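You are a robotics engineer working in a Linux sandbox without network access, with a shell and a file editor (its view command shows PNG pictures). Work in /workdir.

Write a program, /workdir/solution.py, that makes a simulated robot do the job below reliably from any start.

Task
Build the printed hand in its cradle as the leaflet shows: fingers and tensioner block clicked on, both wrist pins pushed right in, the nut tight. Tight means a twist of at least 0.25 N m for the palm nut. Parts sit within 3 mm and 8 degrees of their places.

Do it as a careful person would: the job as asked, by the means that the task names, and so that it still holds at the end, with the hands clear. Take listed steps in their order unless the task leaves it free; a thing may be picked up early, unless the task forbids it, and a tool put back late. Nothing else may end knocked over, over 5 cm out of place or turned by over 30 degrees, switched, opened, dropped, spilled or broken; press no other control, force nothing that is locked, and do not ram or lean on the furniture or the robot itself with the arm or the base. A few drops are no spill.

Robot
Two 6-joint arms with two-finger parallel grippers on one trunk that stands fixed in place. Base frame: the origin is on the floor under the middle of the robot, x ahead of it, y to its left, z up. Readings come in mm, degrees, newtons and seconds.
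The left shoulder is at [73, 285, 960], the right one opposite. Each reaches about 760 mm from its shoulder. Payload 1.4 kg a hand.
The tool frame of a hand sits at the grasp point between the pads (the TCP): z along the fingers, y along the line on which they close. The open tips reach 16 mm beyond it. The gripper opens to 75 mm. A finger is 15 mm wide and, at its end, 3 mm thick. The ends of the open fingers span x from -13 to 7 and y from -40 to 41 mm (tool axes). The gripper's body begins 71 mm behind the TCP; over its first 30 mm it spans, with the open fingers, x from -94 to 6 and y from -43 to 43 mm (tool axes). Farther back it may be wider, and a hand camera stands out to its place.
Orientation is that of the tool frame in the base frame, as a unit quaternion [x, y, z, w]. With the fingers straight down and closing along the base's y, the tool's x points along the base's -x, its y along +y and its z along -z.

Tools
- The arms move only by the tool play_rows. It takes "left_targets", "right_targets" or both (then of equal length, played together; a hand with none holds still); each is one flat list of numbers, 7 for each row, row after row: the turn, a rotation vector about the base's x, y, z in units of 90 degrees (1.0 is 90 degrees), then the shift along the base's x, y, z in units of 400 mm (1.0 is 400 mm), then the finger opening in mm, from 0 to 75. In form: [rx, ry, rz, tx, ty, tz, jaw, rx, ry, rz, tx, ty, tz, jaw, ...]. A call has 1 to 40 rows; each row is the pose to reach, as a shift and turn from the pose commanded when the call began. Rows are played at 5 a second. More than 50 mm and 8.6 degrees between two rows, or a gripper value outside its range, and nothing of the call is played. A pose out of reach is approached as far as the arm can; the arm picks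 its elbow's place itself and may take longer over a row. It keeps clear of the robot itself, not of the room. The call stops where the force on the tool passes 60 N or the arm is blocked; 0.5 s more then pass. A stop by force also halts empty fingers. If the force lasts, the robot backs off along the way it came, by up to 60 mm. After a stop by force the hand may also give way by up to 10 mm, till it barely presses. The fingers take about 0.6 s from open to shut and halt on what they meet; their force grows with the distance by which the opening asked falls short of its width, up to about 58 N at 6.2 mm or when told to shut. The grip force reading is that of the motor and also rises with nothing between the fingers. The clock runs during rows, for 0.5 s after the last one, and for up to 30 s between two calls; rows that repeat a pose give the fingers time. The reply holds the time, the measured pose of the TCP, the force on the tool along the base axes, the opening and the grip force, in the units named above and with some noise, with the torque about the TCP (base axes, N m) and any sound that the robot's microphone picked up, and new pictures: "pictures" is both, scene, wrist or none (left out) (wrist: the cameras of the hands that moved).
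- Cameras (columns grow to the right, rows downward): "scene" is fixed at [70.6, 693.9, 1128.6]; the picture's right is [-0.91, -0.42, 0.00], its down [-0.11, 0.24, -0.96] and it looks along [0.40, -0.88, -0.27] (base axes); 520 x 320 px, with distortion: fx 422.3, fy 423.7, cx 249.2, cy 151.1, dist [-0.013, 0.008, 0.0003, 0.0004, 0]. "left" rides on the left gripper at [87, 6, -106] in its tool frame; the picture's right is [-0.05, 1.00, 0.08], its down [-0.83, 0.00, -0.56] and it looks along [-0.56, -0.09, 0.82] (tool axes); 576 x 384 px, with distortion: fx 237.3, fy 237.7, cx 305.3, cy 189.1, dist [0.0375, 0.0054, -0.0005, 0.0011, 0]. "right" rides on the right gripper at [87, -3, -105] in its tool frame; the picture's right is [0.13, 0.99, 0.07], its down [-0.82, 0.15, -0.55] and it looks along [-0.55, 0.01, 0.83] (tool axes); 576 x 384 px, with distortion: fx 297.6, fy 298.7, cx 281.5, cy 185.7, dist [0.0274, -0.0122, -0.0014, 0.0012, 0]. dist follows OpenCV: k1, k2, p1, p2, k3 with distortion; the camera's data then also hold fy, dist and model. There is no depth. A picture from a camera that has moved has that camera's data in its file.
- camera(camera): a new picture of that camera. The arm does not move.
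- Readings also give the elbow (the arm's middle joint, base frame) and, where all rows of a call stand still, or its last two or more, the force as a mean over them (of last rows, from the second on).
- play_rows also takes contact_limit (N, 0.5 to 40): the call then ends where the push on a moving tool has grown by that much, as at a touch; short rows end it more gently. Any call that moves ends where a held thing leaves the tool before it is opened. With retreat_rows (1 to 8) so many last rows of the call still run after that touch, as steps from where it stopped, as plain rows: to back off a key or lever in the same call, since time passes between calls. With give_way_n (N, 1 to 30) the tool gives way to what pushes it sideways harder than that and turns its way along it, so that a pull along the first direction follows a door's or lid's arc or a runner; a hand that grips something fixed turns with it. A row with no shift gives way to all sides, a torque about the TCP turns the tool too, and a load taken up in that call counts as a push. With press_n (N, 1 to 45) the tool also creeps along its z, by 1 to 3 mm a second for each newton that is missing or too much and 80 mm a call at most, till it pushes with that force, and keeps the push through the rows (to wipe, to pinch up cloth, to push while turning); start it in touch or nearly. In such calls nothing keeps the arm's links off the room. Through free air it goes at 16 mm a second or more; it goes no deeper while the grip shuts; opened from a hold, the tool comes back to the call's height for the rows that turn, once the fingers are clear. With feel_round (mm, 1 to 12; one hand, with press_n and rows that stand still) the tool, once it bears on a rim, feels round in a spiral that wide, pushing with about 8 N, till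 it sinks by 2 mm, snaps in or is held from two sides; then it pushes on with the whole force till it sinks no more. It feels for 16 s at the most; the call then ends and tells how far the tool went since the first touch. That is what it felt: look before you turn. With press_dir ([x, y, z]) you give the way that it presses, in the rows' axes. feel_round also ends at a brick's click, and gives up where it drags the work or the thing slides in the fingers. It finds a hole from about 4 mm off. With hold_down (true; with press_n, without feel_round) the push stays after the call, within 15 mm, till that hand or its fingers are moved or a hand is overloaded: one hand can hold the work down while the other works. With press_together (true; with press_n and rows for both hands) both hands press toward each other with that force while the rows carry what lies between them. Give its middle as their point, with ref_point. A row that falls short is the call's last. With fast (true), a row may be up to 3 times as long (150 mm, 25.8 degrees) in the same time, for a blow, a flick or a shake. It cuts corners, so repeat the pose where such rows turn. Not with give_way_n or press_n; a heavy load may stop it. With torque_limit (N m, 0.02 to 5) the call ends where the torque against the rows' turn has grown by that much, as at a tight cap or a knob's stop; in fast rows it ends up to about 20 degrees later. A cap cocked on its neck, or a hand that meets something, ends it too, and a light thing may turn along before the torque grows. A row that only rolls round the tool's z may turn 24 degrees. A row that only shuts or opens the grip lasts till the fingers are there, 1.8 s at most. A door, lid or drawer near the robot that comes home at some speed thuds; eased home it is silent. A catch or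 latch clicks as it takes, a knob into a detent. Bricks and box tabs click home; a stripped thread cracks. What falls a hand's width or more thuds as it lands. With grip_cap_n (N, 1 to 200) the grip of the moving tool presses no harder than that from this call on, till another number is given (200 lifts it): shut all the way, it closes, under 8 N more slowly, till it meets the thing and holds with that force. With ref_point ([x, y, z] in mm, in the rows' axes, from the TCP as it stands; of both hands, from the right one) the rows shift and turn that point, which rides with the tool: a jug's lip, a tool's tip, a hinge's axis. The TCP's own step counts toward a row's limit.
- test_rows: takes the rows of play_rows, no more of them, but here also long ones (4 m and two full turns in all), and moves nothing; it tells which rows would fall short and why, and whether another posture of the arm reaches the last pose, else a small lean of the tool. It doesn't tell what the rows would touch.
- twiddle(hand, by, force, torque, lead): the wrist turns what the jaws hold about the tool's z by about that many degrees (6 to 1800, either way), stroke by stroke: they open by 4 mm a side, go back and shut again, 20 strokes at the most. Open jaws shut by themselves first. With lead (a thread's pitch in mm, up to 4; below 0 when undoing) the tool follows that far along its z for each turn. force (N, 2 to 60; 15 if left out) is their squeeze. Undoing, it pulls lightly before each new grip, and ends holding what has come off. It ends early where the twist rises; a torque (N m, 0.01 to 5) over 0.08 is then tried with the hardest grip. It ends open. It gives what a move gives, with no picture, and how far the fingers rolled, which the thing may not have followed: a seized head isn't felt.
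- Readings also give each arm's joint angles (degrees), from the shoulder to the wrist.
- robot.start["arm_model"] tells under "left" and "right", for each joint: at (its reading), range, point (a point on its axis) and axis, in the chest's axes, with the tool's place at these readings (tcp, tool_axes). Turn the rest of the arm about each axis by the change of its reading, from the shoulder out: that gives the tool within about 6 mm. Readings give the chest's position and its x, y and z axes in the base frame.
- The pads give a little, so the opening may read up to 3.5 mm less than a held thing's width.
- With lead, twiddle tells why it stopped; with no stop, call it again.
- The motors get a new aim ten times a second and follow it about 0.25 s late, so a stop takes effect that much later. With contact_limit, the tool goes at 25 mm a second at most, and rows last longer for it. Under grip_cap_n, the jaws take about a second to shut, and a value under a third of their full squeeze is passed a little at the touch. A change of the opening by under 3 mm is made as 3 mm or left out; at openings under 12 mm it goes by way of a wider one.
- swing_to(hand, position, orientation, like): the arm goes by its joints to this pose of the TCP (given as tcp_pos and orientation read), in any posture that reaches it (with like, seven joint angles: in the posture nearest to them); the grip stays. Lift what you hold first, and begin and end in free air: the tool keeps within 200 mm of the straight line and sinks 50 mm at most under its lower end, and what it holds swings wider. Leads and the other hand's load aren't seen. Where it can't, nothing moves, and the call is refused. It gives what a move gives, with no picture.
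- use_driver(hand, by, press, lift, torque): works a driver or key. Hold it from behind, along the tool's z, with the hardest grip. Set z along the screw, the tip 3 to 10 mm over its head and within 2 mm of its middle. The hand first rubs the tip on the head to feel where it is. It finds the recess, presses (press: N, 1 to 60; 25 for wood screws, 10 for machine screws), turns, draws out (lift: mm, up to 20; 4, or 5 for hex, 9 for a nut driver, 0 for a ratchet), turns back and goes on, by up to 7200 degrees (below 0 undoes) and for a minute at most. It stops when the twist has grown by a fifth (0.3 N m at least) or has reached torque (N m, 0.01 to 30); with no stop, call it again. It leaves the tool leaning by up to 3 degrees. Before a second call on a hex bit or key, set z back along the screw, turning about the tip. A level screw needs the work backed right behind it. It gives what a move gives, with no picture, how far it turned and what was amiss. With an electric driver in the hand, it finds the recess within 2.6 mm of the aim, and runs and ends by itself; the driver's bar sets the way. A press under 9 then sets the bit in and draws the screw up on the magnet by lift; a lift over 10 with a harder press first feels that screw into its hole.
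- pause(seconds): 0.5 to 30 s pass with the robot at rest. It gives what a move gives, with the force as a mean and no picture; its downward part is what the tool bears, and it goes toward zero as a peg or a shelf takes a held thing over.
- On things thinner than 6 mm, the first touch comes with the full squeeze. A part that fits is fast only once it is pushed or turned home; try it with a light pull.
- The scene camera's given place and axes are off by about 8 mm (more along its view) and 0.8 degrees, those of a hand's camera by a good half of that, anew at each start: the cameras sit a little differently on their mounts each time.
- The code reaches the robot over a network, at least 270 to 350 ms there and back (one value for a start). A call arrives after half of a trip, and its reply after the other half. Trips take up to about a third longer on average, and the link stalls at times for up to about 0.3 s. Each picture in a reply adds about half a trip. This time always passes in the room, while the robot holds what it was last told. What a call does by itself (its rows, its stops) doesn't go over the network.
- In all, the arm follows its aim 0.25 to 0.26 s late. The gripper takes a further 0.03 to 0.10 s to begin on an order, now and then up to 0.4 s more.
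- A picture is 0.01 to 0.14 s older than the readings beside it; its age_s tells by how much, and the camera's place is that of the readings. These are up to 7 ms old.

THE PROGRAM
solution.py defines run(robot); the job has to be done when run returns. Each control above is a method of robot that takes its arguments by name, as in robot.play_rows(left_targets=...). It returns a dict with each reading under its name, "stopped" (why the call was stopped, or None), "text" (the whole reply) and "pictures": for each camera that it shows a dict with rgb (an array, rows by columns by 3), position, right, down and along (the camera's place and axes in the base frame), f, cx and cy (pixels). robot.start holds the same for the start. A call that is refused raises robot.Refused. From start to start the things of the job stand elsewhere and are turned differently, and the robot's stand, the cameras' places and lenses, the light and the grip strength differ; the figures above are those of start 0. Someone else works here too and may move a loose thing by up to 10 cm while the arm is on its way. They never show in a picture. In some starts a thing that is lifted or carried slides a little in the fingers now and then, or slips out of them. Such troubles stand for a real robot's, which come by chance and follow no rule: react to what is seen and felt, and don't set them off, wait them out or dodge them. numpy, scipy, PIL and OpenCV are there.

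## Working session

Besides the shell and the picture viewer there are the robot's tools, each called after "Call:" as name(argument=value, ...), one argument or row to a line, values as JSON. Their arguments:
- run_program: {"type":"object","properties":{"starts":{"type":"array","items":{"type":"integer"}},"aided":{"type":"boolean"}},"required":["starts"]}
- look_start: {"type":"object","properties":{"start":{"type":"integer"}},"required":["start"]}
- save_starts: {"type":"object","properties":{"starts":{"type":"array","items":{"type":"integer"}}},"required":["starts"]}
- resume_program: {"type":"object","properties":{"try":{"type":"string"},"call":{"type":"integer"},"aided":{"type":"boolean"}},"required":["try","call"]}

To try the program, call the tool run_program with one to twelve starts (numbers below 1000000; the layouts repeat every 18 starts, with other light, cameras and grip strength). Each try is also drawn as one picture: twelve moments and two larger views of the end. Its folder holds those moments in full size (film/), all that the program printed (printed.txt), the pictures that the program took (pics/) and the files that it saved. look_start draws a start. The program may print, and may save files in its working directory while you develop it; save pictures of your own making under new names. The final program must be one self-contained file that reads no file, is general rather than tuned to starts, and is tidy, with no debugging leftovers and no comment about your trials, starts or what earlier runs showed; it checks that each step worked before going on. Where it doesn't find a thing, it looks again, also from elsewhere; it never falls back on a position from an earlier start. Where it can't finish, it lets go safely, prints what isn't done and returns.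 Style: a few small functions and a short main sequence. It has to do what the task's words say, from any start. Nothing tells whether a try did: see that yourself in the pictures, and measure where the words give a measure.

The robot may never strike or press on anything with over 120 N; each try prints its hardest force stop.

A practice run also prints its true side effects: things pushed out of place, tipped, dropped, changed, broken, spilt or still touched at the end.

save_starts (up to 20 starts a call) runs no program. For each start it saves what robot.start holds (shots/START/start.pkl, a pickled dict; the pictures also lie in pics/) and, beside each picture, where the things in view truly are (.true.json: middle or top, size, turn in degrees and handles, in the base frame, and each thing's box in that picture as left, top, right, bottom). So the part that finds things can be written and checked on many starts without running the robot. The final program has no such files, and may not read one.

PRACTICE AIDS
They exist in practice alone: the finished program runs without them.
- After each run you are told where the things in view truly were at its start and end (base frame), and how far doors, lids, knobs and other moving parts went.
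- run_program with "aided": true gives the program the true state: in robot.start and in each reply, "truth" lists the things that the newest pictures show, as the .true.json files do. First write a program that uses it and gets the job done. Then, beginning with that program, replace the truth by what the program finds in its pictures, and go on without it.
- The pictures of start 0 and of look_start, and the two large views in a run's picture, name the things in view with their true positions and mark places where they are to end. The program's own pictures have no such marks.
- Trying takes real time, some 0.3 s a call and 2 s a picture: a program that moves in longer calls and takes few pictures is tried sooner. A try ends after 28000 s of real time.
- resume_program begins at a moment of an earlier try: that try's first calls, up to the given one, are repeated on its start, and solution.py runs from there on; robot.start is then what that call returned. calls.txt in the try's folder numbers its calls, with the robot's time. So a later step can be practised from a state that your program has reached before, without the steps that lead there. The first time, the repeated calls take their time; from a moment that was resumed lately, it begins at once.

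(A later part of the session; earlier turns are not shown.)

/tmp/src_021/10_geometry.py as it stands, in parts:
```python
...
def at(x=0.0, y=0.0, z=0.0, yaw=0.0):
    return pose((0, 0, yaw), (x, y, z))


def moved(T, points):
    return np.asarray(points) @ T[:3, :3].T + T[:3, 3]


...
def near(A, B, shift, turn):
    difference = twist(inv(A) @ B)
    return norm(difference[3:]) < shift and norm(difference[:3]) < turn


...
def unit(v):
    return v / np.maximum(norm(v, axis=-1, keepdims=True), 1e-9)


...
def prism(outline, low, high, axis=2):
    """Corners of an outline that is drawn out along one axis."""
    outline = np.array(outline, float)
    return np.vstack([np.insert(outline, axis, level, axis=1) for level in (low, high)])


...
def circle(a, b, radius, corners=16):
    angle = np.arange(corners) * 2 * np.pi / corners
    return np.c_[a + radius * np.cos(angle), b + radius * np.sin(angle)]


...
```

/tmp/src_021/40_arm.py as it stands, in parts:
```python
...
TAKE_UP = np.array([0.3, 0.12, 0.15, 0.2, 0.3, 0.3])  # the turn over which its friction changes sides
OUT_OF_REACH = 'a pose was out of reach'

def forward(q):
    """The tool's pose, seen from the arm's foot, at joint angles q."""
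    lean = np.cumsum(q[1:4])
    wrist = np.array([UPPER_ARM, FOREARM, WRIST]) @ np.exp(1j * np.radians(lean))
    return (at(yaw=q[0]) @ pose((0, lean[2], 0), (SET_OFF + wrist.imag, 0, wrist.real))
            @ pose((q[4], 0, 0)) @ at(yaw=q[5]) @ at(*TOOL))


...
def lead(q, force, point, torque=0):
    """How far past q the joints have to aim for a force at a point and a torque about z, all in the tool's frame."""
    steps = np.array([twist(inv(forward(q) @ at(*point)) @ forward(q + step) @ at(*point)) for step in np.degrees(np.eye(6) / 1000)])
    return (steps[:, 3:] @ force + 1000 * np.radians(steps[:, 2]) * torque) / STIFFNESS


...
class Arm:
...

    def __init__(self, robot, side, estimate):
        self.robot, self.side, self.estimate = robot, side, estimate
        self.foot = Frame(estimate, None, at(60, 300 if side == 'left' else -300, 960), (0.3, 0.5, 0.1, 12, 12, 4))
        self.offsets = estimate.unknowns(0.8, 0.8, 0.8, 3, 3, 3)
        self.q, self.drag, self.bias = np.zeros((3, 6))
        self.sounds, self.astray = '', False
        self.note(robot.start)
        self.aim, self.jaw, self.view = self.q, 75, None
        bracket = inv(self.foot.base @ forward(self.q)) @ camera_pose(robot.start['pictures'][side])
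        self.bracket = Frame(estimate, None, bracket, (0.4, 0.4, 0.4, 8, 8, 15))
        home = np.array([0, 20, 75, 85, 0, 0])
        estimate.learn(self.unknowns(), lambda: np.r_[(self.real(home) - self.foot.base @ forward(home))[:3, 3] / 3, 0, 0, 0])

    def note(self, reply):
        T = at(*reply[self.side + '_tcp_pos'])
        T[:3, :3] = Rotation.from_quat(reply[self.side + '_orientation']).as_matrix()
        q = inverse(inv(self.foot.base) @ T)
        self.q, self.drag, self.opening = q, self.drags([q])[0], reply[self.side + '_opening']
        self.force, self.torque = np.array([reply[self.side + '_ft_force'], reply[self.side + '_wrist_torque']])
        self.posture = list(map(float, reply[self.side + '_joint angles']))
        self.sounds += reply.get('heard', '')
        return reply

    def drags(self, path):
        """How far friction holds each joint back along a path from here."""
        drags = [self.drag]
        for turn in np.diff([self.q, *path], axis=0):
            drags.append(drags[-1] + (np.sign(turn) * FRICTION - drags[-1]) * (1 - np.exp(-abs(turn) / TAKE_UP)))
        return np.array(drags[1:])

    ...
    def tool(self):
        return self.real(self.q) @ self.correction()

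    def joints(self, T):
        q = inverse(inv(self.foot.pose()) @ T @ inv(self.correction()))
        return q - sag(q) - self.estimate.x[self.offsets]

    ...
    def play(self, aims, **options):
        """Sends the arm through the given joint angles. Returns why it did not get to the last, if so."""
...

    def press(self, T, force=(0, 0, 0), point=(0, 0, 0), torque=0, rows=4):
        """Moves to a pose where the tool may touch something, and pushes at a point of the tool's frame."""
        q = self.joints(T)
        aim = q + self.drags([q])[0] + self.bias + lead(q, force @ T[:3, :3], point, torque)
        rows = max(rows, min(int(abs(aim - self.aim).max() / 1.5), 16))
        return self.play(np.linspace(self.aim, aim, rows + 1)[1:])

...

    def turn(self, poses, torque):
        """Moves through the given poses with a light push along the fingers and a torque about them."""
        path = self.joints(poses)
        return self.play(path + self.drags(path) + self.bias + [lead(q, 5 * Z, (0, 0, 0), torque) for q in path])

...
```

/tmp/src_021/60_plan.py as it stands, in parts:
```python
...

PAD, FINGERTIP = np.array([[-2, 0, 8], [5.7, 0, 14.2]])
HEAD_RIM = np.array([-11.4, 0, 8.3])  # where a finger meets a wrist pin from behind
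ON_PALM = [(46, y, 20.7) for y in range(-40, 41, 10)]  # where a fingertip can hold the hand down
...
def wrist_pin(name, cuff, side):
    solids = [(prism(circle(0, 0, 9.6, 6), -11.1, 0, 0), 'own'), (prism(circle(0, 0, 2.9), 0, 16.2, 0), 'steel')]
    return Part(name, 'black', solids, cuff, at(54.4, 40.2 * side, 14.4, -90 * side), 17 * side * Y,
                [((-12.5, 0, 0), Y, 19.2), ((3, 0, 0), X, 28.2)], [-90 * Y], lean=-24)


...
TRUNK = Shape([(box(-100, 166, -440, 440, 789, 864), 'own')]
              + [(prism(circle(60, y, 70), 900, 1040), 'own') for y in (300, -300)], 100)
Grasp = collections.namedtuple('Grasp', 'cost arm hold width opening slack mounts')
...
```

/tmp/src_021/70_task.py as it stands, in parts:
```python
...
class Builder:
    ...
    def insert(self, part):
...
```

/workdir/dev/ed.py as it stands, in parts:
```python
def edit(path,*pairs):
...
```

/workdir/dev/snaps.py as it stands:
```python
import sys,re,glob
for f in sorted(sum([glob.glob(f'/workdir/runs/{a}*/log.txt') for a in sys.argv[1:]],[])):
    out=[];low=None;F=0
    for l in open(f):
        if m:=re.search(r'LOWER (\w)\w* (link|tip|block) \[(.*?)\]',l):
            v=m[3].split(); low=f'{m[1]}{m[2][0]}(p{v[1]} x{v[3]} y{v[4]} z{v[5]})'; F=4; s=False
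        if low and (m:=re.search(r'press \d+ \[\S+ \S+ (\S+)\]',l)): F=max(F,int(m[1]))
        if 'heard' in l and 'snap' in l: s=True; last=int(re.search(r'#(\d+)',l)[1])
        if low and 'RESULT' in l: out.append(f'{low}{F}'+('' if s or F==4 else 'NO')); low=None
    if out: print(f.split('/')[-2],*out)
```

```bash
cd /workdir && cat src/30_picture.py | head -110; for s in 38 39 45 47 48 51; do echo $s $(grep -o 'PLAN.*' -c runs/021_start$s/log.txt) $(grep -o '^#[0-9]* t=[0-9]*' runs/021_start$s/log.txt | tail -1) $(grep -o 'real=[0-9]*' runs/021_start$s/log.txt | tail -1); done; cat dev/brief.py; cat dev/hybrid.py dev/replay.py | head -120
```

```text
# ---------------------------------------------------------------- pictures

TONES = np.array([[0.3, 0.59, 0.11], [0.7, -0.59, -0.11], [-0.24, -0.47, 0.71]])


class Picture:
    """A camera picture without its lens distortion, as brightness and two colour differences."""

    def __init__(self, data):
        self.K = np.array([[data['f'], 0, data['cx']], [0, data.get('fy', data['f']), data['cy']], [0, 0, 1]])
        self.size = np.array(data['rgb'].shape[1::-1])
        grid = cv2.initUndistortRectifyMap(self.K, np.array(data.get('dist', np.zeros(5)), float), None, self.K,
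                                           tuple(self.size), cv2.CV_32FC2)[0]
        rgb = cv2.remap(np.float32(data['rgb']), grid, None, cv2.INTER_CUBIC, borderMode=cv2.BORDER_REPLICATE).clip(0, 255)
        self.rgb, self.tones = np.uint8(rgb.round()), cv2.transform(cv2.GaussianBlur(rgb, (0, 0), 0.6), TONES)
        self.free, self.grains = np.pad(((grid > 3) & (grid < self.size - 4)).all(2)[2:-2, 2:-2], 2), {}

    def pixels(self, points):
        return points[..., :2] / np.maximum(points[..., 2:], 1) * np.diag(self.K)[:2] + self.K[:2, 2]

    def rays(self, pixels):
        return np.insert(np.asarray(pixels, float), 2, 1, axis=-1) @ inv(self.K).T

    def read(self, layer, pixels):
        nearest = np.clip(np.rint(pixels), 0, self.size - 1).astype(int)
        return layer[nearest[..., 1], nearest[..., 0]]

    def shows(self, pixels):
        return self.read(self.free, pixels)

    def slopes(self, pixels, across, reach):
        """Edge strength at half-pixel steps across the given places."""
        steps = np.arange(-2 * reach - 2, 2 * reach + 3) / 2
        lines = pixels @ [[1], [1j]] + across @ [[1], [1j]] * (steps + np.reshape([-1.2j, 0, 1.2j], (3, 1, 1)))
        profile = sum(cv2.remap(self.tones, np.float32(line.real), np.float32(line.imag), cv2.INTER_CUBIC,
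                                borderMode=cv2.BORDER_REPLICATE) for line in lines) / 3
        change = (profile[:, 2:] - profile[:, :-2]) ** 2 @ np.ones(3, np.float32)
        return steps[1:-1], np.sqrt(change / (profile[:, 1:-1, 0] / 100 + 0.2))

    def nearest_edges(self, pixels, across, reach):
        """Offset to the likeliest edge across each place, and how clear it is (0 to 1)."""
        steps, slope = self.slopes(pixels, across, reach)
        before, middle, after = slope[:, :-2], slope[:, 1:-1], slope[:, 2:]
        clear = np.where((middle >= before) & (middle > after), middle ** 2 / (middle ** 2 + 25), 0)
        best = np.arange(len(pixels)), (clear * middle ** 0.3 * np.exp(-(steps[1:-1] / reach) ** 2)).argmax(1)
        bend = np.minimum(before[best] - 2 * middle[best] + after[best], -1e-6)
        return steps[1:-1][best[1]] + np.clip(0.25 * (before[best] - after[best]) / bend, -0.5, 0.5), clear[best]

    def outline(self, shape, T, index):
        """Pixels of a shape's edge points at pose T, and the directions across them."""
        points = moved(T, shape.points[index])
        pixels = self.pixels(points)
        along = unit(self.pixels(points + 0.1 * shape.tangents[index] @ T[:3, :3].T) - pixels)
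        return points, pixels, along[:, ::-1] * (1, -1)

    def grain(self, blur):
        """The doubled direction of the edges at each pixel, up to 10000 long where they are clear."""
        if blur not in self.grains:
            dx, dy = (cv2.Sobel(self.tones, -1, *order) / 8 for order in ((1, 0), (0, 1)))
            xx, yy, xy = (product @ np.ones(3, np.float32) for product in (dx * dx, dy * dy, dx * dy))
            gain = 10000 * self.free / (xx + yy + 16 * (self.tones[..., 0] / 100 + 0.2))
            self.grains[blur] = np.int16(cv2.GaussianBlur(np.dstack([(xx - yy) * gain, 2 * xy * gain]), (0, 0), blur))
        return self.grains[blur]

    def agreement(self, shape, poses, index, blur):
        """How well the given edge points lie on edges of like direction, for many poses."""
        points, tangents, scores = shape.points[index].T, shape.tangents[index].T, []
        ends = np.float32(np.insert([[points], [points + tangents]], 3, 1, axis=2))
        for batch in np.array_split(np.float32(self.K @ np.asarray(poses)[:, :3]), len(poses) // 200 + 1):
            seen = batch @ ends
            column, row = np.moveaxis(seen[:, :, :2], 2, 0) / np.maximum(seen[:, :, 2], 1)
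            u, v = column[1] - column[0], row[1] - row[0]
            found = cv2.remap(self.grain(blur), column[0], row[0], cv2.INTER_LINEAR)
            scores.append(((found[..., 0] * (v * v - u * u) - found[..., 1] * (2 * u * v)) / (u * u + v * v + 1e-9)).mean(1))
        return np.concatenate(scores) / 10000

    def unexplained(self, shape, T, centre, count=72):
        """How much of the picture around a point a shaded drawing of the shape at pose T leaves unexplained."""
        step = 2.3 * shape.radius / centre[2] * self.K[0, 0] / count
        pixels = self.pixels(centre) + step * (np.dstack(np.meshgrid(range(count), range(count))) - count / 2)
        paints, facing = shape.looks(inv(T)[:3, 3], moved(inv(T), 2 * centre[2] * self.rays(pixels.reshape(-1, 2))))
        drawing = np.float32(np.c_[paints.any(1), paints, facing, facing ** 2]).reshape(count, count, -1)
        shade = cv2.GaussianBlur(drawing[..., 0], (0, 0), count / 16)
        ground = np.dstack([1 + 0 * shade, pixels / 100, shade, *np.gradient(shade)]) * (1 - drawing[..., :1])
        shown = self.shows(pixels)
        layers = cv2.GaussianBlur(np.dstack([drawing, ground]), (0, 0), 1 / step)[shown]
        tones = cv2.remap(self.tones, np.float32(pixels), None, cv2.INTER_LINEAR)[shown]
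        return np.sum((tones - layers @ np.linalg.lstsq(layers.T @ layers, layers.T @ tones, rcond=1e-8)[0]) ** 2)

    def fit(self, shape, guess, index, spread):
        """The pose that lays the given edge points on the picture's edges, and the weight of its six numbers."""
        T, prior = guess, np.diag(np.array(spread, float) ** -2)
        for reach in (4, 3, 3, 2, 2, 2, 1.5, 1.5):
            points, pixels, across = self.outline(shape, T, index)
            offset, clear = self.nearest_edges(pixels, across, reach)
            pull = across * np.diag(self.K)[:2] / points[:, 2:]
            pull = np.c_[pull, -(pull * points[:, :2]).sum(1) / points[:, 2]] @ T[:3, :3]
            slopes = np.c_[np.radians(np.cross(shape.points[index], pull)), pull]
            noise = 0.35 * reach
            weight = 0.25 * clear * shape.share[index] * self.shows(pixels) / (noise + offset ** 2 / noise) ** 2
            firmness = slopes.T * weight @ slopes
            step = np.linalg.solve(firmness + prior, slopes.T * weight @ offset - prior @ twist(inv(guess) @ T))
            T = T @ untwist(1.3 * step)
        return T, firmness


38 32 #1643 t=370 real=3505
39 26 #1945 t=327 real=3974
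45 28 #1195 t=247 real=2369
47 8 #486 t=76 real=289
48 23 #929 t=151 real=1271
51 69 #2356 t=1369 real=6544
# one line per start: per part: relays, troubles, result
import sys,re,glob
for f in sorted(glob.glob(f'/workdir/runs/{sys.argv[1]}*/log.txt')):
    out=[];cur=None
    for l in open(f):
        if l.startswith('STOCK'): out.append(' '.join(re.findall(r'NO:[a-z ]+',l)))
        elif m:=re.match(r'#(\d+) t=\d+ PLAN (.*?) at',l):
            n=''.join(w[0] for w in m[2].split()) if ' ' in m[2] else m[2]
            out.append('+' if n==cur else f' | {m[1]} {n}'); cur=n
        elif m:=re.match(r'([a-z ]+): (.*)',l): out.append(f' <{m[2][-14:]}>')
        elif 'LOWER' in l: out.append('L')
        elif 'BRIDGE' in l: out.append('B')
        elif 'WIND' in l: out.append('w')
        elif 'TAP' in l: out.append('t' if 'True' in l else 'T!')
        elif 'NOT DONE' in l: out.append(' FAIL')
        elif 'confirm False' in l: out.append('?')
        elif 'FAST' in l: out.append('.' if 'True' in l else ' FAIL')
        elif 'Error' in l: out.append(' '+l.strip()[:60])
        elif 'left the tool' in l: out.append('D')
        elif 'blocked' in l: out.append('b')
        if m:=re.search(r'heard: (\w+)',l): out.append('s' if m[1]=='snap' else f'({m[1]})')
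    print(f.split('/')[-2][9:]+':',''.join(out))

class Stop(BaseException): pass
class Hybrid:
    def __init__(s, robot, name, last):
        s.robot, s.Refused, s.f, s.n, s.last, s.live = robot, robot.Refused, open(f'/workdir/runs/{name}/log.pkl', 'rb'), 0, last, False
        s.start = s.next()[2]
    def next(s): return pickle.loads(zlib.decompress(pickle.load(s.f)))
    def __getattr__(s, name):
        def call(**kw):
            if s.live: return getattr(s.robot, name)(**kw)
            s.n += 1
            if s.n > s.last: s.live = True; raise Stop()
            nm, k, r = s.next(); assert nm == name
            return r
        return call
_run0, _runlog = _run, run
def _run(robot):
    try: _run0(robot)
    except Stop: print('LIVE'); experiment(B)
def run(robot): _runlog(Hybrid(robot, *RESUME))
def snap(b, arm, *words):
    arm.photograph(); print('   PIC', LOG.n, [(t['name'][:9], *map(int, t['centre']), int(t['yaw']), t.get('tilt')) for t in LOG.truth if any(w in t['name'] for w in words) and norm(t['centre'] - arm.tool()[:3, 3]) < 110])
# offline replay of a logged run with the current solution.py (dev build). b=replay('008_start18', 38) stops before call 39.
import sys,pickle,json,zlib
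exec(compile(open('/workdir/solution.py').read(),'solution.py','exec'))
class Stop(BaseException): pass
def records(name):
    f=open(f'/workdir/runs/{name}/log.pkl','rb')
    while True:
        try: yield pickle.loads(zlib.decompress(pickle.load(f)))
        except EOFError: return
class Replay:
    replay=1
    class Refused(Exception): pass
    def __init__(s,name,last): s.it=records(name); s.start=next(s.it)[2]; s.n=0; s.last=last
    nxt=None; prev=None
    def peek(s):
        if s.nxt is None:
            try: s.nxt=next(s.it)
            except StopIteration: raise Stop()
        return s.nxt
    def take(s):
        out=s.peek(); s.nxt=None; s.n+=1; LOG.n=s.n-1
        if s.n>s.last: raise Stop()
        if out[0]!='camera': s.prev=out[2]
        return out[2]
    def __getattr__(s,name):
        def call(**kw):
            if name=='camera':
                while s.peek()[0]!='camera': B.arm.note(s.take())
                return s.take()
            nm,k,r=s.peek()
            if 'grip_cap_n' in kw:
                while nm=='play_rows' and 'grip_cap_n' not in k: B.arm.note(s.take()); nm,k,r=s.peek()
            if nm==name and ('grip_cap_n' in k)==('grip_cap_n' in kw): return s.take()
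            LOG.n=s.n-1
            return {**(s.prev or s.start),'stopped':None}
        return call
_init=Builder.__init__
def _init2(b,r): globals()['B']=b; _init(b,r)
Builder.__init__=_init2
_plan0=plan
def replay(name,last=10**9):
    import re
    R={int(m[0]):list(map(float,m[1].split())) for m in re.findall(r'#(\d+) t=\d+ PLAN.*relay \[(.*)\]',open(f'/workdir/runs/{name}/log.txt').read())}
    def plan2(*a):
        g,relay=_plan0(*a); r=R.get(LOG.n)
        if relay is not None and r and norm(relay[:2,3]-r[:2])>3: relay=at(*r[:2],0,r[3]-yaw_of(relay))@at(*-relay[:2,3])@relay
        return g,relay
    globals()['plan']=plan2
    try: run(Replay(name,last))
    except Stop: pass
    return B
def overlay(w,view,things=None,k=2,crop=None,poses=None):
    im=cv2.resize(view.rgb.astype(np.uint8),None,fx=k,fy=k,interpolation=cv2.INTER_CUBIC)
    for t in things or w.things:
        if t.frame:
            seen=w.seen_from(view,t.pose()); idx,_=w.open_edges(view,t,seen)
            for u,v in (view.pixels(moved(seen,t.shape.points[idx]))+.5)*k-.5: im[min(int(round(v)),im.shape[0]-1),min(int(round(u)),im.shape[1]-1)]=(0,255,255)
    return im if crop is None else im[crop[1]*k:crop[3]*k,crop[0]*k:crop[2]*k]
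def show(ims,cols=2,out='/workdir/v/a.png'):
    ims=list(ims); h=max(i.shape[0] for i in ims); w=max(i.shape[1] for i in ims)
    S=np.zeros((h*((len(ims)+cols-1)//cols),w*min(cols,len(ims)),3),np.uint8)
    for i,im in enumerate(ims): S[i//cols*h:i//cols*h+im.shape[0],i%cols*w:i%cols*w+im.shape[1]]=im
    cv2.imwrite(out,S[...,::-1])
```

```bash
cd /workdir && grep -ho 'heard: [^|]*' runs/02*/log.txt runs/01[2-9]*/log.txt | sort | uniq -c; python3 dev/brief.py 021 | cut -c1-900; cat dev/stock.py dev/t_all.py dev/ed.py
```

```text
      2 heard: pop
     76 heard: snap
      3 heard: snap 
      1 heard: thud
      2 heard: thud 
38:  | 58 palmL. | 91 gl+Ls. | 150 ylsL. | 189 olsL. | 225 rl+LLLLLL < did not go in>+sL. | 450 plLLLLLL < did not go in>+Ls. | 595 gt+Ls. | 649 yt+Ls. | 712 otLBbBb < did not click>+LbBbBb < did not click>+LBbBb < did not click>+LbBbs. | 1066 rtLs. | 1104 pt <nd was held up>+ <nd was held up>+ <nd was held up>+ <nd was held up>+ <nd was held up> FAIL | 1150 tbL. | 1185 coverL. | 1224 nutLwwwwwwwwwwww. | 1459 cuff <he grip missed>+LLLLL. | 1560 fwpL. | 1590 swpL.tt | 1643 tbLs.T!tt
39: NO:yellow tip  | 77 palmL. | 108 glLBs. | 178 ylLs. | 217 olLs. | 254 rlLs. | 290 plLLs. | 343 gtLs. < was not found> < was not found> < was not found> < was not found> < was not found> FAIL | 775 ot+LbBbBb < did not click>+LBbB < did not click>+LBbBbs. | 1080 rtLs. | 1122 pt+LLs. | 1196 tb?+??+L. | 1332 coverL. | 1372 nutLwwwwwwwww. | 1547 cuff+LLLLLL < did not go in>+L. | 1726 fwpL. | 1764 swpL.tT!T! | 1822 tbLLLLLL < did not go in>+LLsL.T!T!T!T!
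45:  | 57 palmL. | 89 gl+LbBs. | 170 yl?++Ls. | 227 olLs. | 263 rl+Ls. | 336 pl+LLLLbs(pop)s. | 469 gt+LLs. | 543 ytLs. | 573 otLs. | 610 rt+Ls. | 657 ptLs. | 692 tbL. | 726 coverL. | 764 nut+Lwwwwwwwwwww. | 1004 cuff+L. | 1064 fwpL. | 1099 swp+L.T!tT!T! | 1195 tbLs.T!T!T!T!
47:  | 41 palmLL. | 83 glLs. | 114 yl+LbBbBb < did not click>+LbBbBb < did not click>+LbBbBb < did not click>+LbBbBb < did not click>+D <e measured one> FAIL
48:  | 42 palm+D <e measured one>++L. | 168 glLLbBs. | 240 yl+LLs. | 322 olLs. | 357 rl+Ls. | 412 plLs. | 455 gtLs. | 494 yt+LLLs. | 581 ot+LLs. | 673 rtLs. | 707 ptLs. | 747 tb+L. | 815 cover <he grip missed> <not be reached> <not be reached> <not be reached> <not be reached> FAIL | 909 nut+LLLLLL < did not go in> <nd was held up> <nd was held up> <nd was held up> <nd was held up> FAILb(thud)
51:  | 41 palmD <e measured one>+L. | 92 gl+LbBs. | 174 yl+L(pop)Bs. | 260 ol+Ls. | 314 rl+?+Ls. | 375 plLLLLLL < did not go in>+D(thud) <e measured one>++Ls. | 557 gtLLBbBb < did not click>+LbBbBb < did not click>+LbBbBb < did not click>+LbBbBb < did not click>+LBbBb < did not click> FAIL | 1034 yt?+?D <e measured one>++++++++ <d not be taken>++++++++ <d not be taken>++++++++ <d not be taken>++++++++ <d not be taken> FAIL | 1696 otLs. | 1735 rtLs. | 1782 pt+Ls. | 1831 tb+L. | 1890 coverLL. | 1932 nutLwwwwwwwwwww. | 2152 cuff+L. | 2212 fwp+L. | 2274 swp+L.tT!t | 2356 tbLs.T!T!t
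# offline: rebuild a Builder from data/stock{S}.p (no pictures)
import sys,pickle,json
exec(compile(open('solution.py').read(),'solution.py','exec'))
def load(s):
    global LOG
    L=pickle.load(open(f'runs/007_start{s}/log.pkl','rb'))
    class LOG: start=L[0]; n=0; truth=None
    b=Builder(LOG); w=b.world; D=pickle.load(open(f'data/stock{s}.p','rb'))
    w.estimate.x[:]=D['x'][:len(w.estimate.x)]
    w.things.append(Thing('leaflet','white',[(prism([(0,0),(155,277),(155,0)],-218,218,1)/w.scale,'own')],6))
    for t,T in zip(w.things,D['poses']):
        if T is not None: w.put(t,T,w.table,ON_TABLE)
    return b,w
def why(b,p,only=True):
  w=b.world
  for T in (b.cradle.pose()@w.rescaled(p.places[0]),p.pose()):
    for g in grasps(w,b.arms,p,T):
      if g.mounts or not only:
        P=tool_pose(g,T)
        if g.arm.strain(P)<1e9: print(g.arm.side,round(g.cost,1),g.arm.joints(P).round(),g.arm.strain(P).round(1),round(clearance(w,g.arm,P,g.width+4,p,T),1),round(clearance(w,g.arm,P,g.width+12,p,T),1),twist(g.hold)[3:],g.hold[:3,0].round(2))
    print()
def built(b,n):
    w=b.world
    for p in b.parts[:n]: w.put(p,b.cradle.pose()@w.rescaled(p.places[0]),b.cradle.frame,IN_PLACE)
def blockers(b,p,n=6,gap=8,slacks=None):
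    w=b.world; T=p.pose(); out=[]
    slacks=slacks or [(r,0,y) for r in (-24,-12,0,12,24) for y in (-20,0,20)]
    for g in grasps(w,b.arms,p,T,slacks):
        P=tool_pose(g,T); st=g.arm.strain(P)
        if st<1e9: out.append((clearance(w,g.arm,P,g.width+gap,p,T),st,g,P))
    out.sort(key=lambda o:-o[0]); things=w.things
    for c,st,g,P in out[:n]:
        w.things=[]; who=[('table/trunk',round(clearance(w,g.arm,P,g.width+gap,p,T),1))]
        for t in things:
            w.things=[t]; r=clearance(w,g.arm,P,g.width+gap,p,T)
            if r<min(1,who[0][1]-.06): who.append((t.name,round(r,1)))
        w.things=things
        print('  ',g.arm.side,'w%.0f'%g.width,g.slack,'z',P[:3,2].round(2),'x',P[:3,0].round(2),'st %.0f'%st,g.arm.joints(P).round(),[(a,float(x)) for a,x in who])
exec(open('dev/stock.py').read())
import io; OUT=sys.stdout; sys.stdout=io.StringIO()
for s in map(int,sys.argv[1:]):
    b,w=load(s); out=[]
    for p in b.parts:
        seq=''
        try:
            for k in range(4):
                if not p.frame: seq='?'; g=mountings(w,b.arms,p)[0]; break
                g,relay=plan(w,b.arms,p,b.cradle); seq+='%s%.0f'%(g.arm.side[0],g.cost)
                if relay is None: break
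                w.put(p,relay,w.table,ON_TABLE)
        except Trouble as t: seq+='FAIL'
        w.put(p,p.base.pose()@w.rescaled(p.places[0]),p.base,IN_PLACE)
        if p.colour in FINGERS:
            spot=p.pose()@w.rescaled(at(p.shape.middle[0],0,18)); arm,T,a=plan_bridge(w,b.arms,b.parts[0],spot,ON_PALM+ON_LINKS*(p.base is not b.parts[0]))
            seq+='/%s%.0f,%.0f'%(arm.side[0].upper(),arm.strain(T),np.degrees(np.arccos(-T[2,2])))
        if p.name=='nut': seq+='/%d'%(7*len(plan_stroke(g.arm,p.pose()@at(z=7))))
        out.append(seq)
    print(s,*out,flush=True,file=OUT)
def edit(path,*pairs):
    path='/workdir/'+path; s=open(path).read()
    for old,new in pairs:
        if isinstance(old,tuple):
            a=s.index(old[0]); b=s.index(old[1],a) if old[1] else len(s); s=s[:a]+new+s[b:]
        else:
            assert s.count(old)==1,(path,old,s.count(old)); s=s.replace(old,new)
    open(path,'w').write(s)
```

```bash
cd /workdir && python3 dev/snaps.py 02 | cut -c1-260; cat dev/seg.sh
```

```text
020_start20 tb(p-0.0 x-1.7 y-0.8 z2.0)4
020_start24 tb(p-0.4 x-0.3 y0.3 z4.3)4
020_start27 tb(p-0.5 x0.2 y0.2 z2.8)26
020_start28 tb(p0.3 x-1.6 y-0.9 z3.1)42
020_start29 tb(p-0.4 x2.0 y-0.6 z1.6)36NO
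020_start30 tb(p-0.3 x1.2 y-0.1 z2.6)14
020_start31 tb(p0.3 x-1.3 y0.5 z3.7)4
020_start33 tb(p-0.1 x1.2 y-0.0 z3.3)36
020_start34 tb(p-1.4 x-0.1 y-1.3 z3.3)21
020_start35 tb(p1.0 x0.5 y1.3 z3.4)20
021_start38 gl(p-0.8 x0.1 y-0.2 z4.1)50 yl(p-0.1 x-0.3 y-0.2 z1.2)4 ol(p0.1 x-0.7 y0.4 z0.8)4 rl(p0.0 x0.1 y0.3 z0.3)4 pl(p-0.5 x0.2 y0.3 z3.5)33 gt(p0.3 x0.3 y0.3 z0.7)18 yt(p-0.7 x0.4 y0.1 z0.4)19 ot(p0.3 x-0.1 y-0.1 z0.9)52NO ot(p-0.2 x-0.0 y-0.1 z0.5)54NO 
021_start39 gl(p-0.1 x0.8 y-0.3 z0.2)52NO yl(p-0.0 x0.3 y-0.2 z1.1)21 ol(p-0.0 x0.6 y0.1 z0.7)11 rl(p-0.3 x0.3 y0.1 z1.2)11 pl(p-0.3 x0.3 y-0.2 z0.7)26 gt(p-0.1 x1.1 y0.4 z-0.2)27 ot(p0.1 x-0.2 y0.1 z0.7)52NO ot(p-0.3 x1.0 y-0.1 z-0.4)52NO ot(p-0.3 x0.9 y-0.0 
021_start45 gl(p-1.2 x0.2 y-0.9 z1.7)52NO yl(p0.0 x-0.2 y-0.3 z1.6)13 ol(p-0.5 x0.2 y0.0 z1.4)12 rl(p-0.3 x-0.1 y0.1 z1.4)14 pl(p-0.4 x0.3 y0.2 z2.4)51 gt(p-0.1 x0.9 y0.4 z2.4)23 yt(p-0.5 x0.5 y0.5 z0.4)13 ot(p-0.2 x-0.0 y0.1 z0.7)19 rt(p-0.2 x0.9 y-0.2 z0.5)1
021_start47 gl(p0.1 x-0.1 y-1.1 z0.6)10 yl(p-0.1 x-0.5 y-0.9 z0.6)24NO yl(p-0.1 x0.5 y-0.5 z0.4)30NO yl(p-0.3 x0.1 y-0.9 z0.7)28NO yl(p-0.4 x0.5 y-0.4 z0.3)27NO
021_start48 gl(p-0.6 x-0.4 y-0.8 z1.5)29NO yl(p0.3 x-2.2 y-1.0 z2.6)12 ol(p0.1 x-1.5 y-0.3 z2.2)12 rl(p-0.2 x-1.6 y0.0 z2.9)18 pl(p-0.0 x0.3 y0.3 z1.5)11 gt(p0.6 x-1.5 y-0.3 z1.7)24 yt(p-0.0 x-1.0 y0.2 z0.9)12 ot(p0.8 x-2.0 y-0.2 z2.9)19 rt(p-0.3 x-0.0 y-0.5 z
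021_start51 gl(p-0.7 x1.1 y-0.8 z0.8)37NO yl(p-0.5 x1.0 y-0.1 z1.1)54NO ol(p-0.3 x-0.0 y-0.2 z1.3)22 rl(p-0.7 x-0.0 y0.4 z1.4)32 pl(p-0.4 x-0.2 y0.6 z2.0)46 gt(p-0.9 x2.4 y0.2 z-3.4)56NO gt(p-0.2 x-0.5 y0.5 z-0.8)49NO gt(p-0.4 x0.7 y-0.5 z-1.3)48NO gt(p-0.2 x0
#!/bin/bash
# dev/seg.sh RUN first last [grep -v pattern]: log lines of those calls
awk -v a=$2 -v b=$3 '{if (match($0,/#[0-9]+/)) n=substr($0,RSTART+1,RLENGTH-1)+0} n>=a && n<=b' /workdir/runs/$1/log.txt | grep -v "${4:-zzzz}" | sed 's/^ *//; s/; the commanded pose is now the measured one//; s/stopped in row/row/' | cut -c1-${W:-160}
```

```bash
cd /workdir && cat > /tmp/e1.py <<'EOF'
import sys; sys.path.insert(0,'dev')
from ed import edit
edit('src/40_arm.py',
("    def __init__(self, robot, side, estimate):\n        self.robot, self.side, self.estimate = robot, side, estimate",
 "    def __init__(self, robot, side, estimate, sounds):\n        self.robot, self.side, self.estimate, self.sounds = robot, side, estimate, sounds"),
("        self.sounds, self.astray = '', False\n        self.note(robot.start)\n        self.aim, self.jaw, self.view = self.q, 75, None",
 "        self.note(robot.start)\n        self.aim, self.jaw, self.view, self.astray = self.q, 75, None, False"),
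("        self.sounds += reply.get('heard', '')\n", "        self.sounds.update(sound for sound in ('snap', 'pop') if sound in reply.get('heard', ''))\n"),
(("    def press(self, T, force", "    def turn(self"), '''    def press(self, T, force=(0, 0, 0), points=(PAD,), rows=4):
        """Moves to a pose where the tool may touch something, and pushes at points of the tool's frame in turn."""
        q = self.joints(T)
        leads = [lead(q + self.estimate.x[self.offsets], force @ T[:3, :3], point) for point in points]
        first, *others = q + self.drags([q])[0] + self.bias + leads
        rows = max(rows, min(int(abs(first - self.aim).max() / 1.5), 16))
        return self.play([*np.linspace(self.aim, first, rows + 1)[1:], *others])

    def creep(self, T, offset):
        """Moves in a straight line from an offset towards a pose, till it is there or bears lightly on something."""
        way = unit(offset)
        for share in np.linspace(1, 0, int(norm(offset) / 4) + 2)[1:]:
            goal = at(*share * offset) @ T
            self.press(goal, rows=1)
            error = (self.tool() - goal)[:3, 3]
            if error @ way > 4:
                break
            self.bias -= 0.6 * (self.joints(at(*error * (1 - way * Z)) @ goal) - self.joints(goal))
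        self.press(goal, -4 * way * Z)

    def snap_in(self, forces, points):
        """Presses down harder and harder, with the load wandering along the given points, till something snaps.

        The force leans towards the line of the fingers where the soft wrist would otherwise bend too far.
        """
        T, q = self.tool(), self.q
        points, outward = moved(inv(T), points), unit(T[:3, :3] @ (0.2, 0, 1) * (1, 1, 0))
        for force in forces:
            for push in force * (np.outer((0, 0.08, 0.16, 0.25), outward) - Z):
                if all(near(forward(q), forward(q + lead(q, push @ T[:3, :3], point)), np.inf, 24) for point in points):
                    break
            if 'snap' in self.sounds or self.press(T, push, points) or norm(self.force) > 55:
                break
        self.press(T)

'''),
("OUT_OF_REACH = ", "PAD, FINGERTIP = np.array([[-2, 0, 8], [5.7, 0, 14.2]])\nOUT_OF_REACH = "),
)
edit('src/60_plan.py',
("PAD, FINGERTIP = np.array([[-2, 0, 8], [5.7, 0, 14.2]])\n", ""),
("[-11.4, 0, 8.3]", "[-11.5, 0, 8.3]"),
("at(54.4, 40.2 * side, 14.4, -90 * side), 17 * side * Y", "at(54.4, 41.5 * side, 14.4, -90 * side), 16 * side * Y"),
("prism(circle(60, y, 70), 900, 1040)", "prism(circle(60, y, 70), 864, 1040)"),
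)
EOF
python3 /tmp/e1.py; dev/seg.sh 021_start38 1104 1125 | head -20; dev/seg.sh 021_start48 815 850 | head -20
```

```text
#1104 RESULT red tip e=0.63 c=0.81 lat 2.2 ray 0.5 rot 0.8 [-0.0 0.0 -0.2 0.4 0.4 0.0] | true [-0.7 1.0 1.4] -95 0
#1104 FAST red tip True real=1965
#1104 t=167 PLAN purple tip at [184 -332 747 -1 1] right cost 16 w 14 lean 6  
#1105 play_rows F=[2.3, -2.1, 0.7] w=74.8 right hand out of reach, approached as far as the arm can: row 12 (row 12: the arm would meet the robot's body; short 
#1107 confirm True e=0.48 c=0.29 lat 0.2 ray -3.6 rot 2.0 | true [1.6 0.4 1.4] -137 0
#1109 play_rows F=[1.4, -0.2, 0.5] w=26.3 right hand out of reach, approached as far as the arm can: row 1 (row 1: the arm would meet the robot's body; short by
purple tip: the hand was held up
#1114 find purple tip 1v 0.24 [184 -332 747 1 0] | true [1.5 -0.2 1.2] -137 0
#1114 t=171 PLAN purple tip at [184 -332 747 1 0] right cost 14 w 14 lean 6  
#1115 play_rows F=[1.5, 0.2, -0.2] w=74.8 right hand out of reach, approached as far as the arm can: row 1 (row 1: the arm would meet the robot's body; short by
#1117 confirm True e=0.50 c=0.36 lat 0.1 ray 4.3 rot 1.8 | true [1.4 -0.2 1.2] -137 0
#1119 play_rows F=[0.6, 0.0, 0.1] w=26.3 right hand out of reach, approached as far as the arm can: row 1 (row 1: the arm would meet the robot's body; short by 
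purple tip: the hand was held up
#1124 find purple tip 1v 0.28 [184 -332 747 1 0] | true [1.4 -0.4 1.2] -137 0
#1124 t=175 PLAN purple tip at [184 -332 747 1 0] right cost 14 w 14 lean 6  
#1125 play_rows F=[0.7, -0.1, 0.2] w=74.4 right hand out of reach, approached as far as the arm can: row 1 (row 1: the arm would meet the robot's body; short by
#815 RESULT tendon bar e=0.71 c=0.19 lat 3.0 ray -0.9 rot 0.7 [-0.0 -0.1 -0.2 -0.7 0.3 0.1] | true [0.7 -0.5 -0.2] -85 0
#815 FAST tendon bar True real=1271
#815 t=130 PLAN cover at [664 141 746 121 1] left cost 46 w 50 lean 36 (0, 0, -20) relay [336 80 745 0 0]
#821 confirm True e=0.78 c=0.78 lat 1.8 ray 2.7 rot 0.5 | true [-0.0 -0.3 -1.6] 32 0
#824 confirm True e=0.69 c=0.62 lat 7.6 ray 1.7 rot 0.7 | true [-6.6 2.5 -1.6] 32 0
cover: the grip missed
#841 play_rows F=[0.0, 0.0, 0.3] w=8.0 left hand out of reach, approached as far as the arm can: row 1 (row 1: the arm can't take that pose from this posture; s
#845 find cover 1v 0.39 [735 121 745 139 0] | true [-22.2 -2.3 -1.2] 50 0
cover: it cannot be reached
#849 find cover 1v 0.38 NOT FOUND 
```

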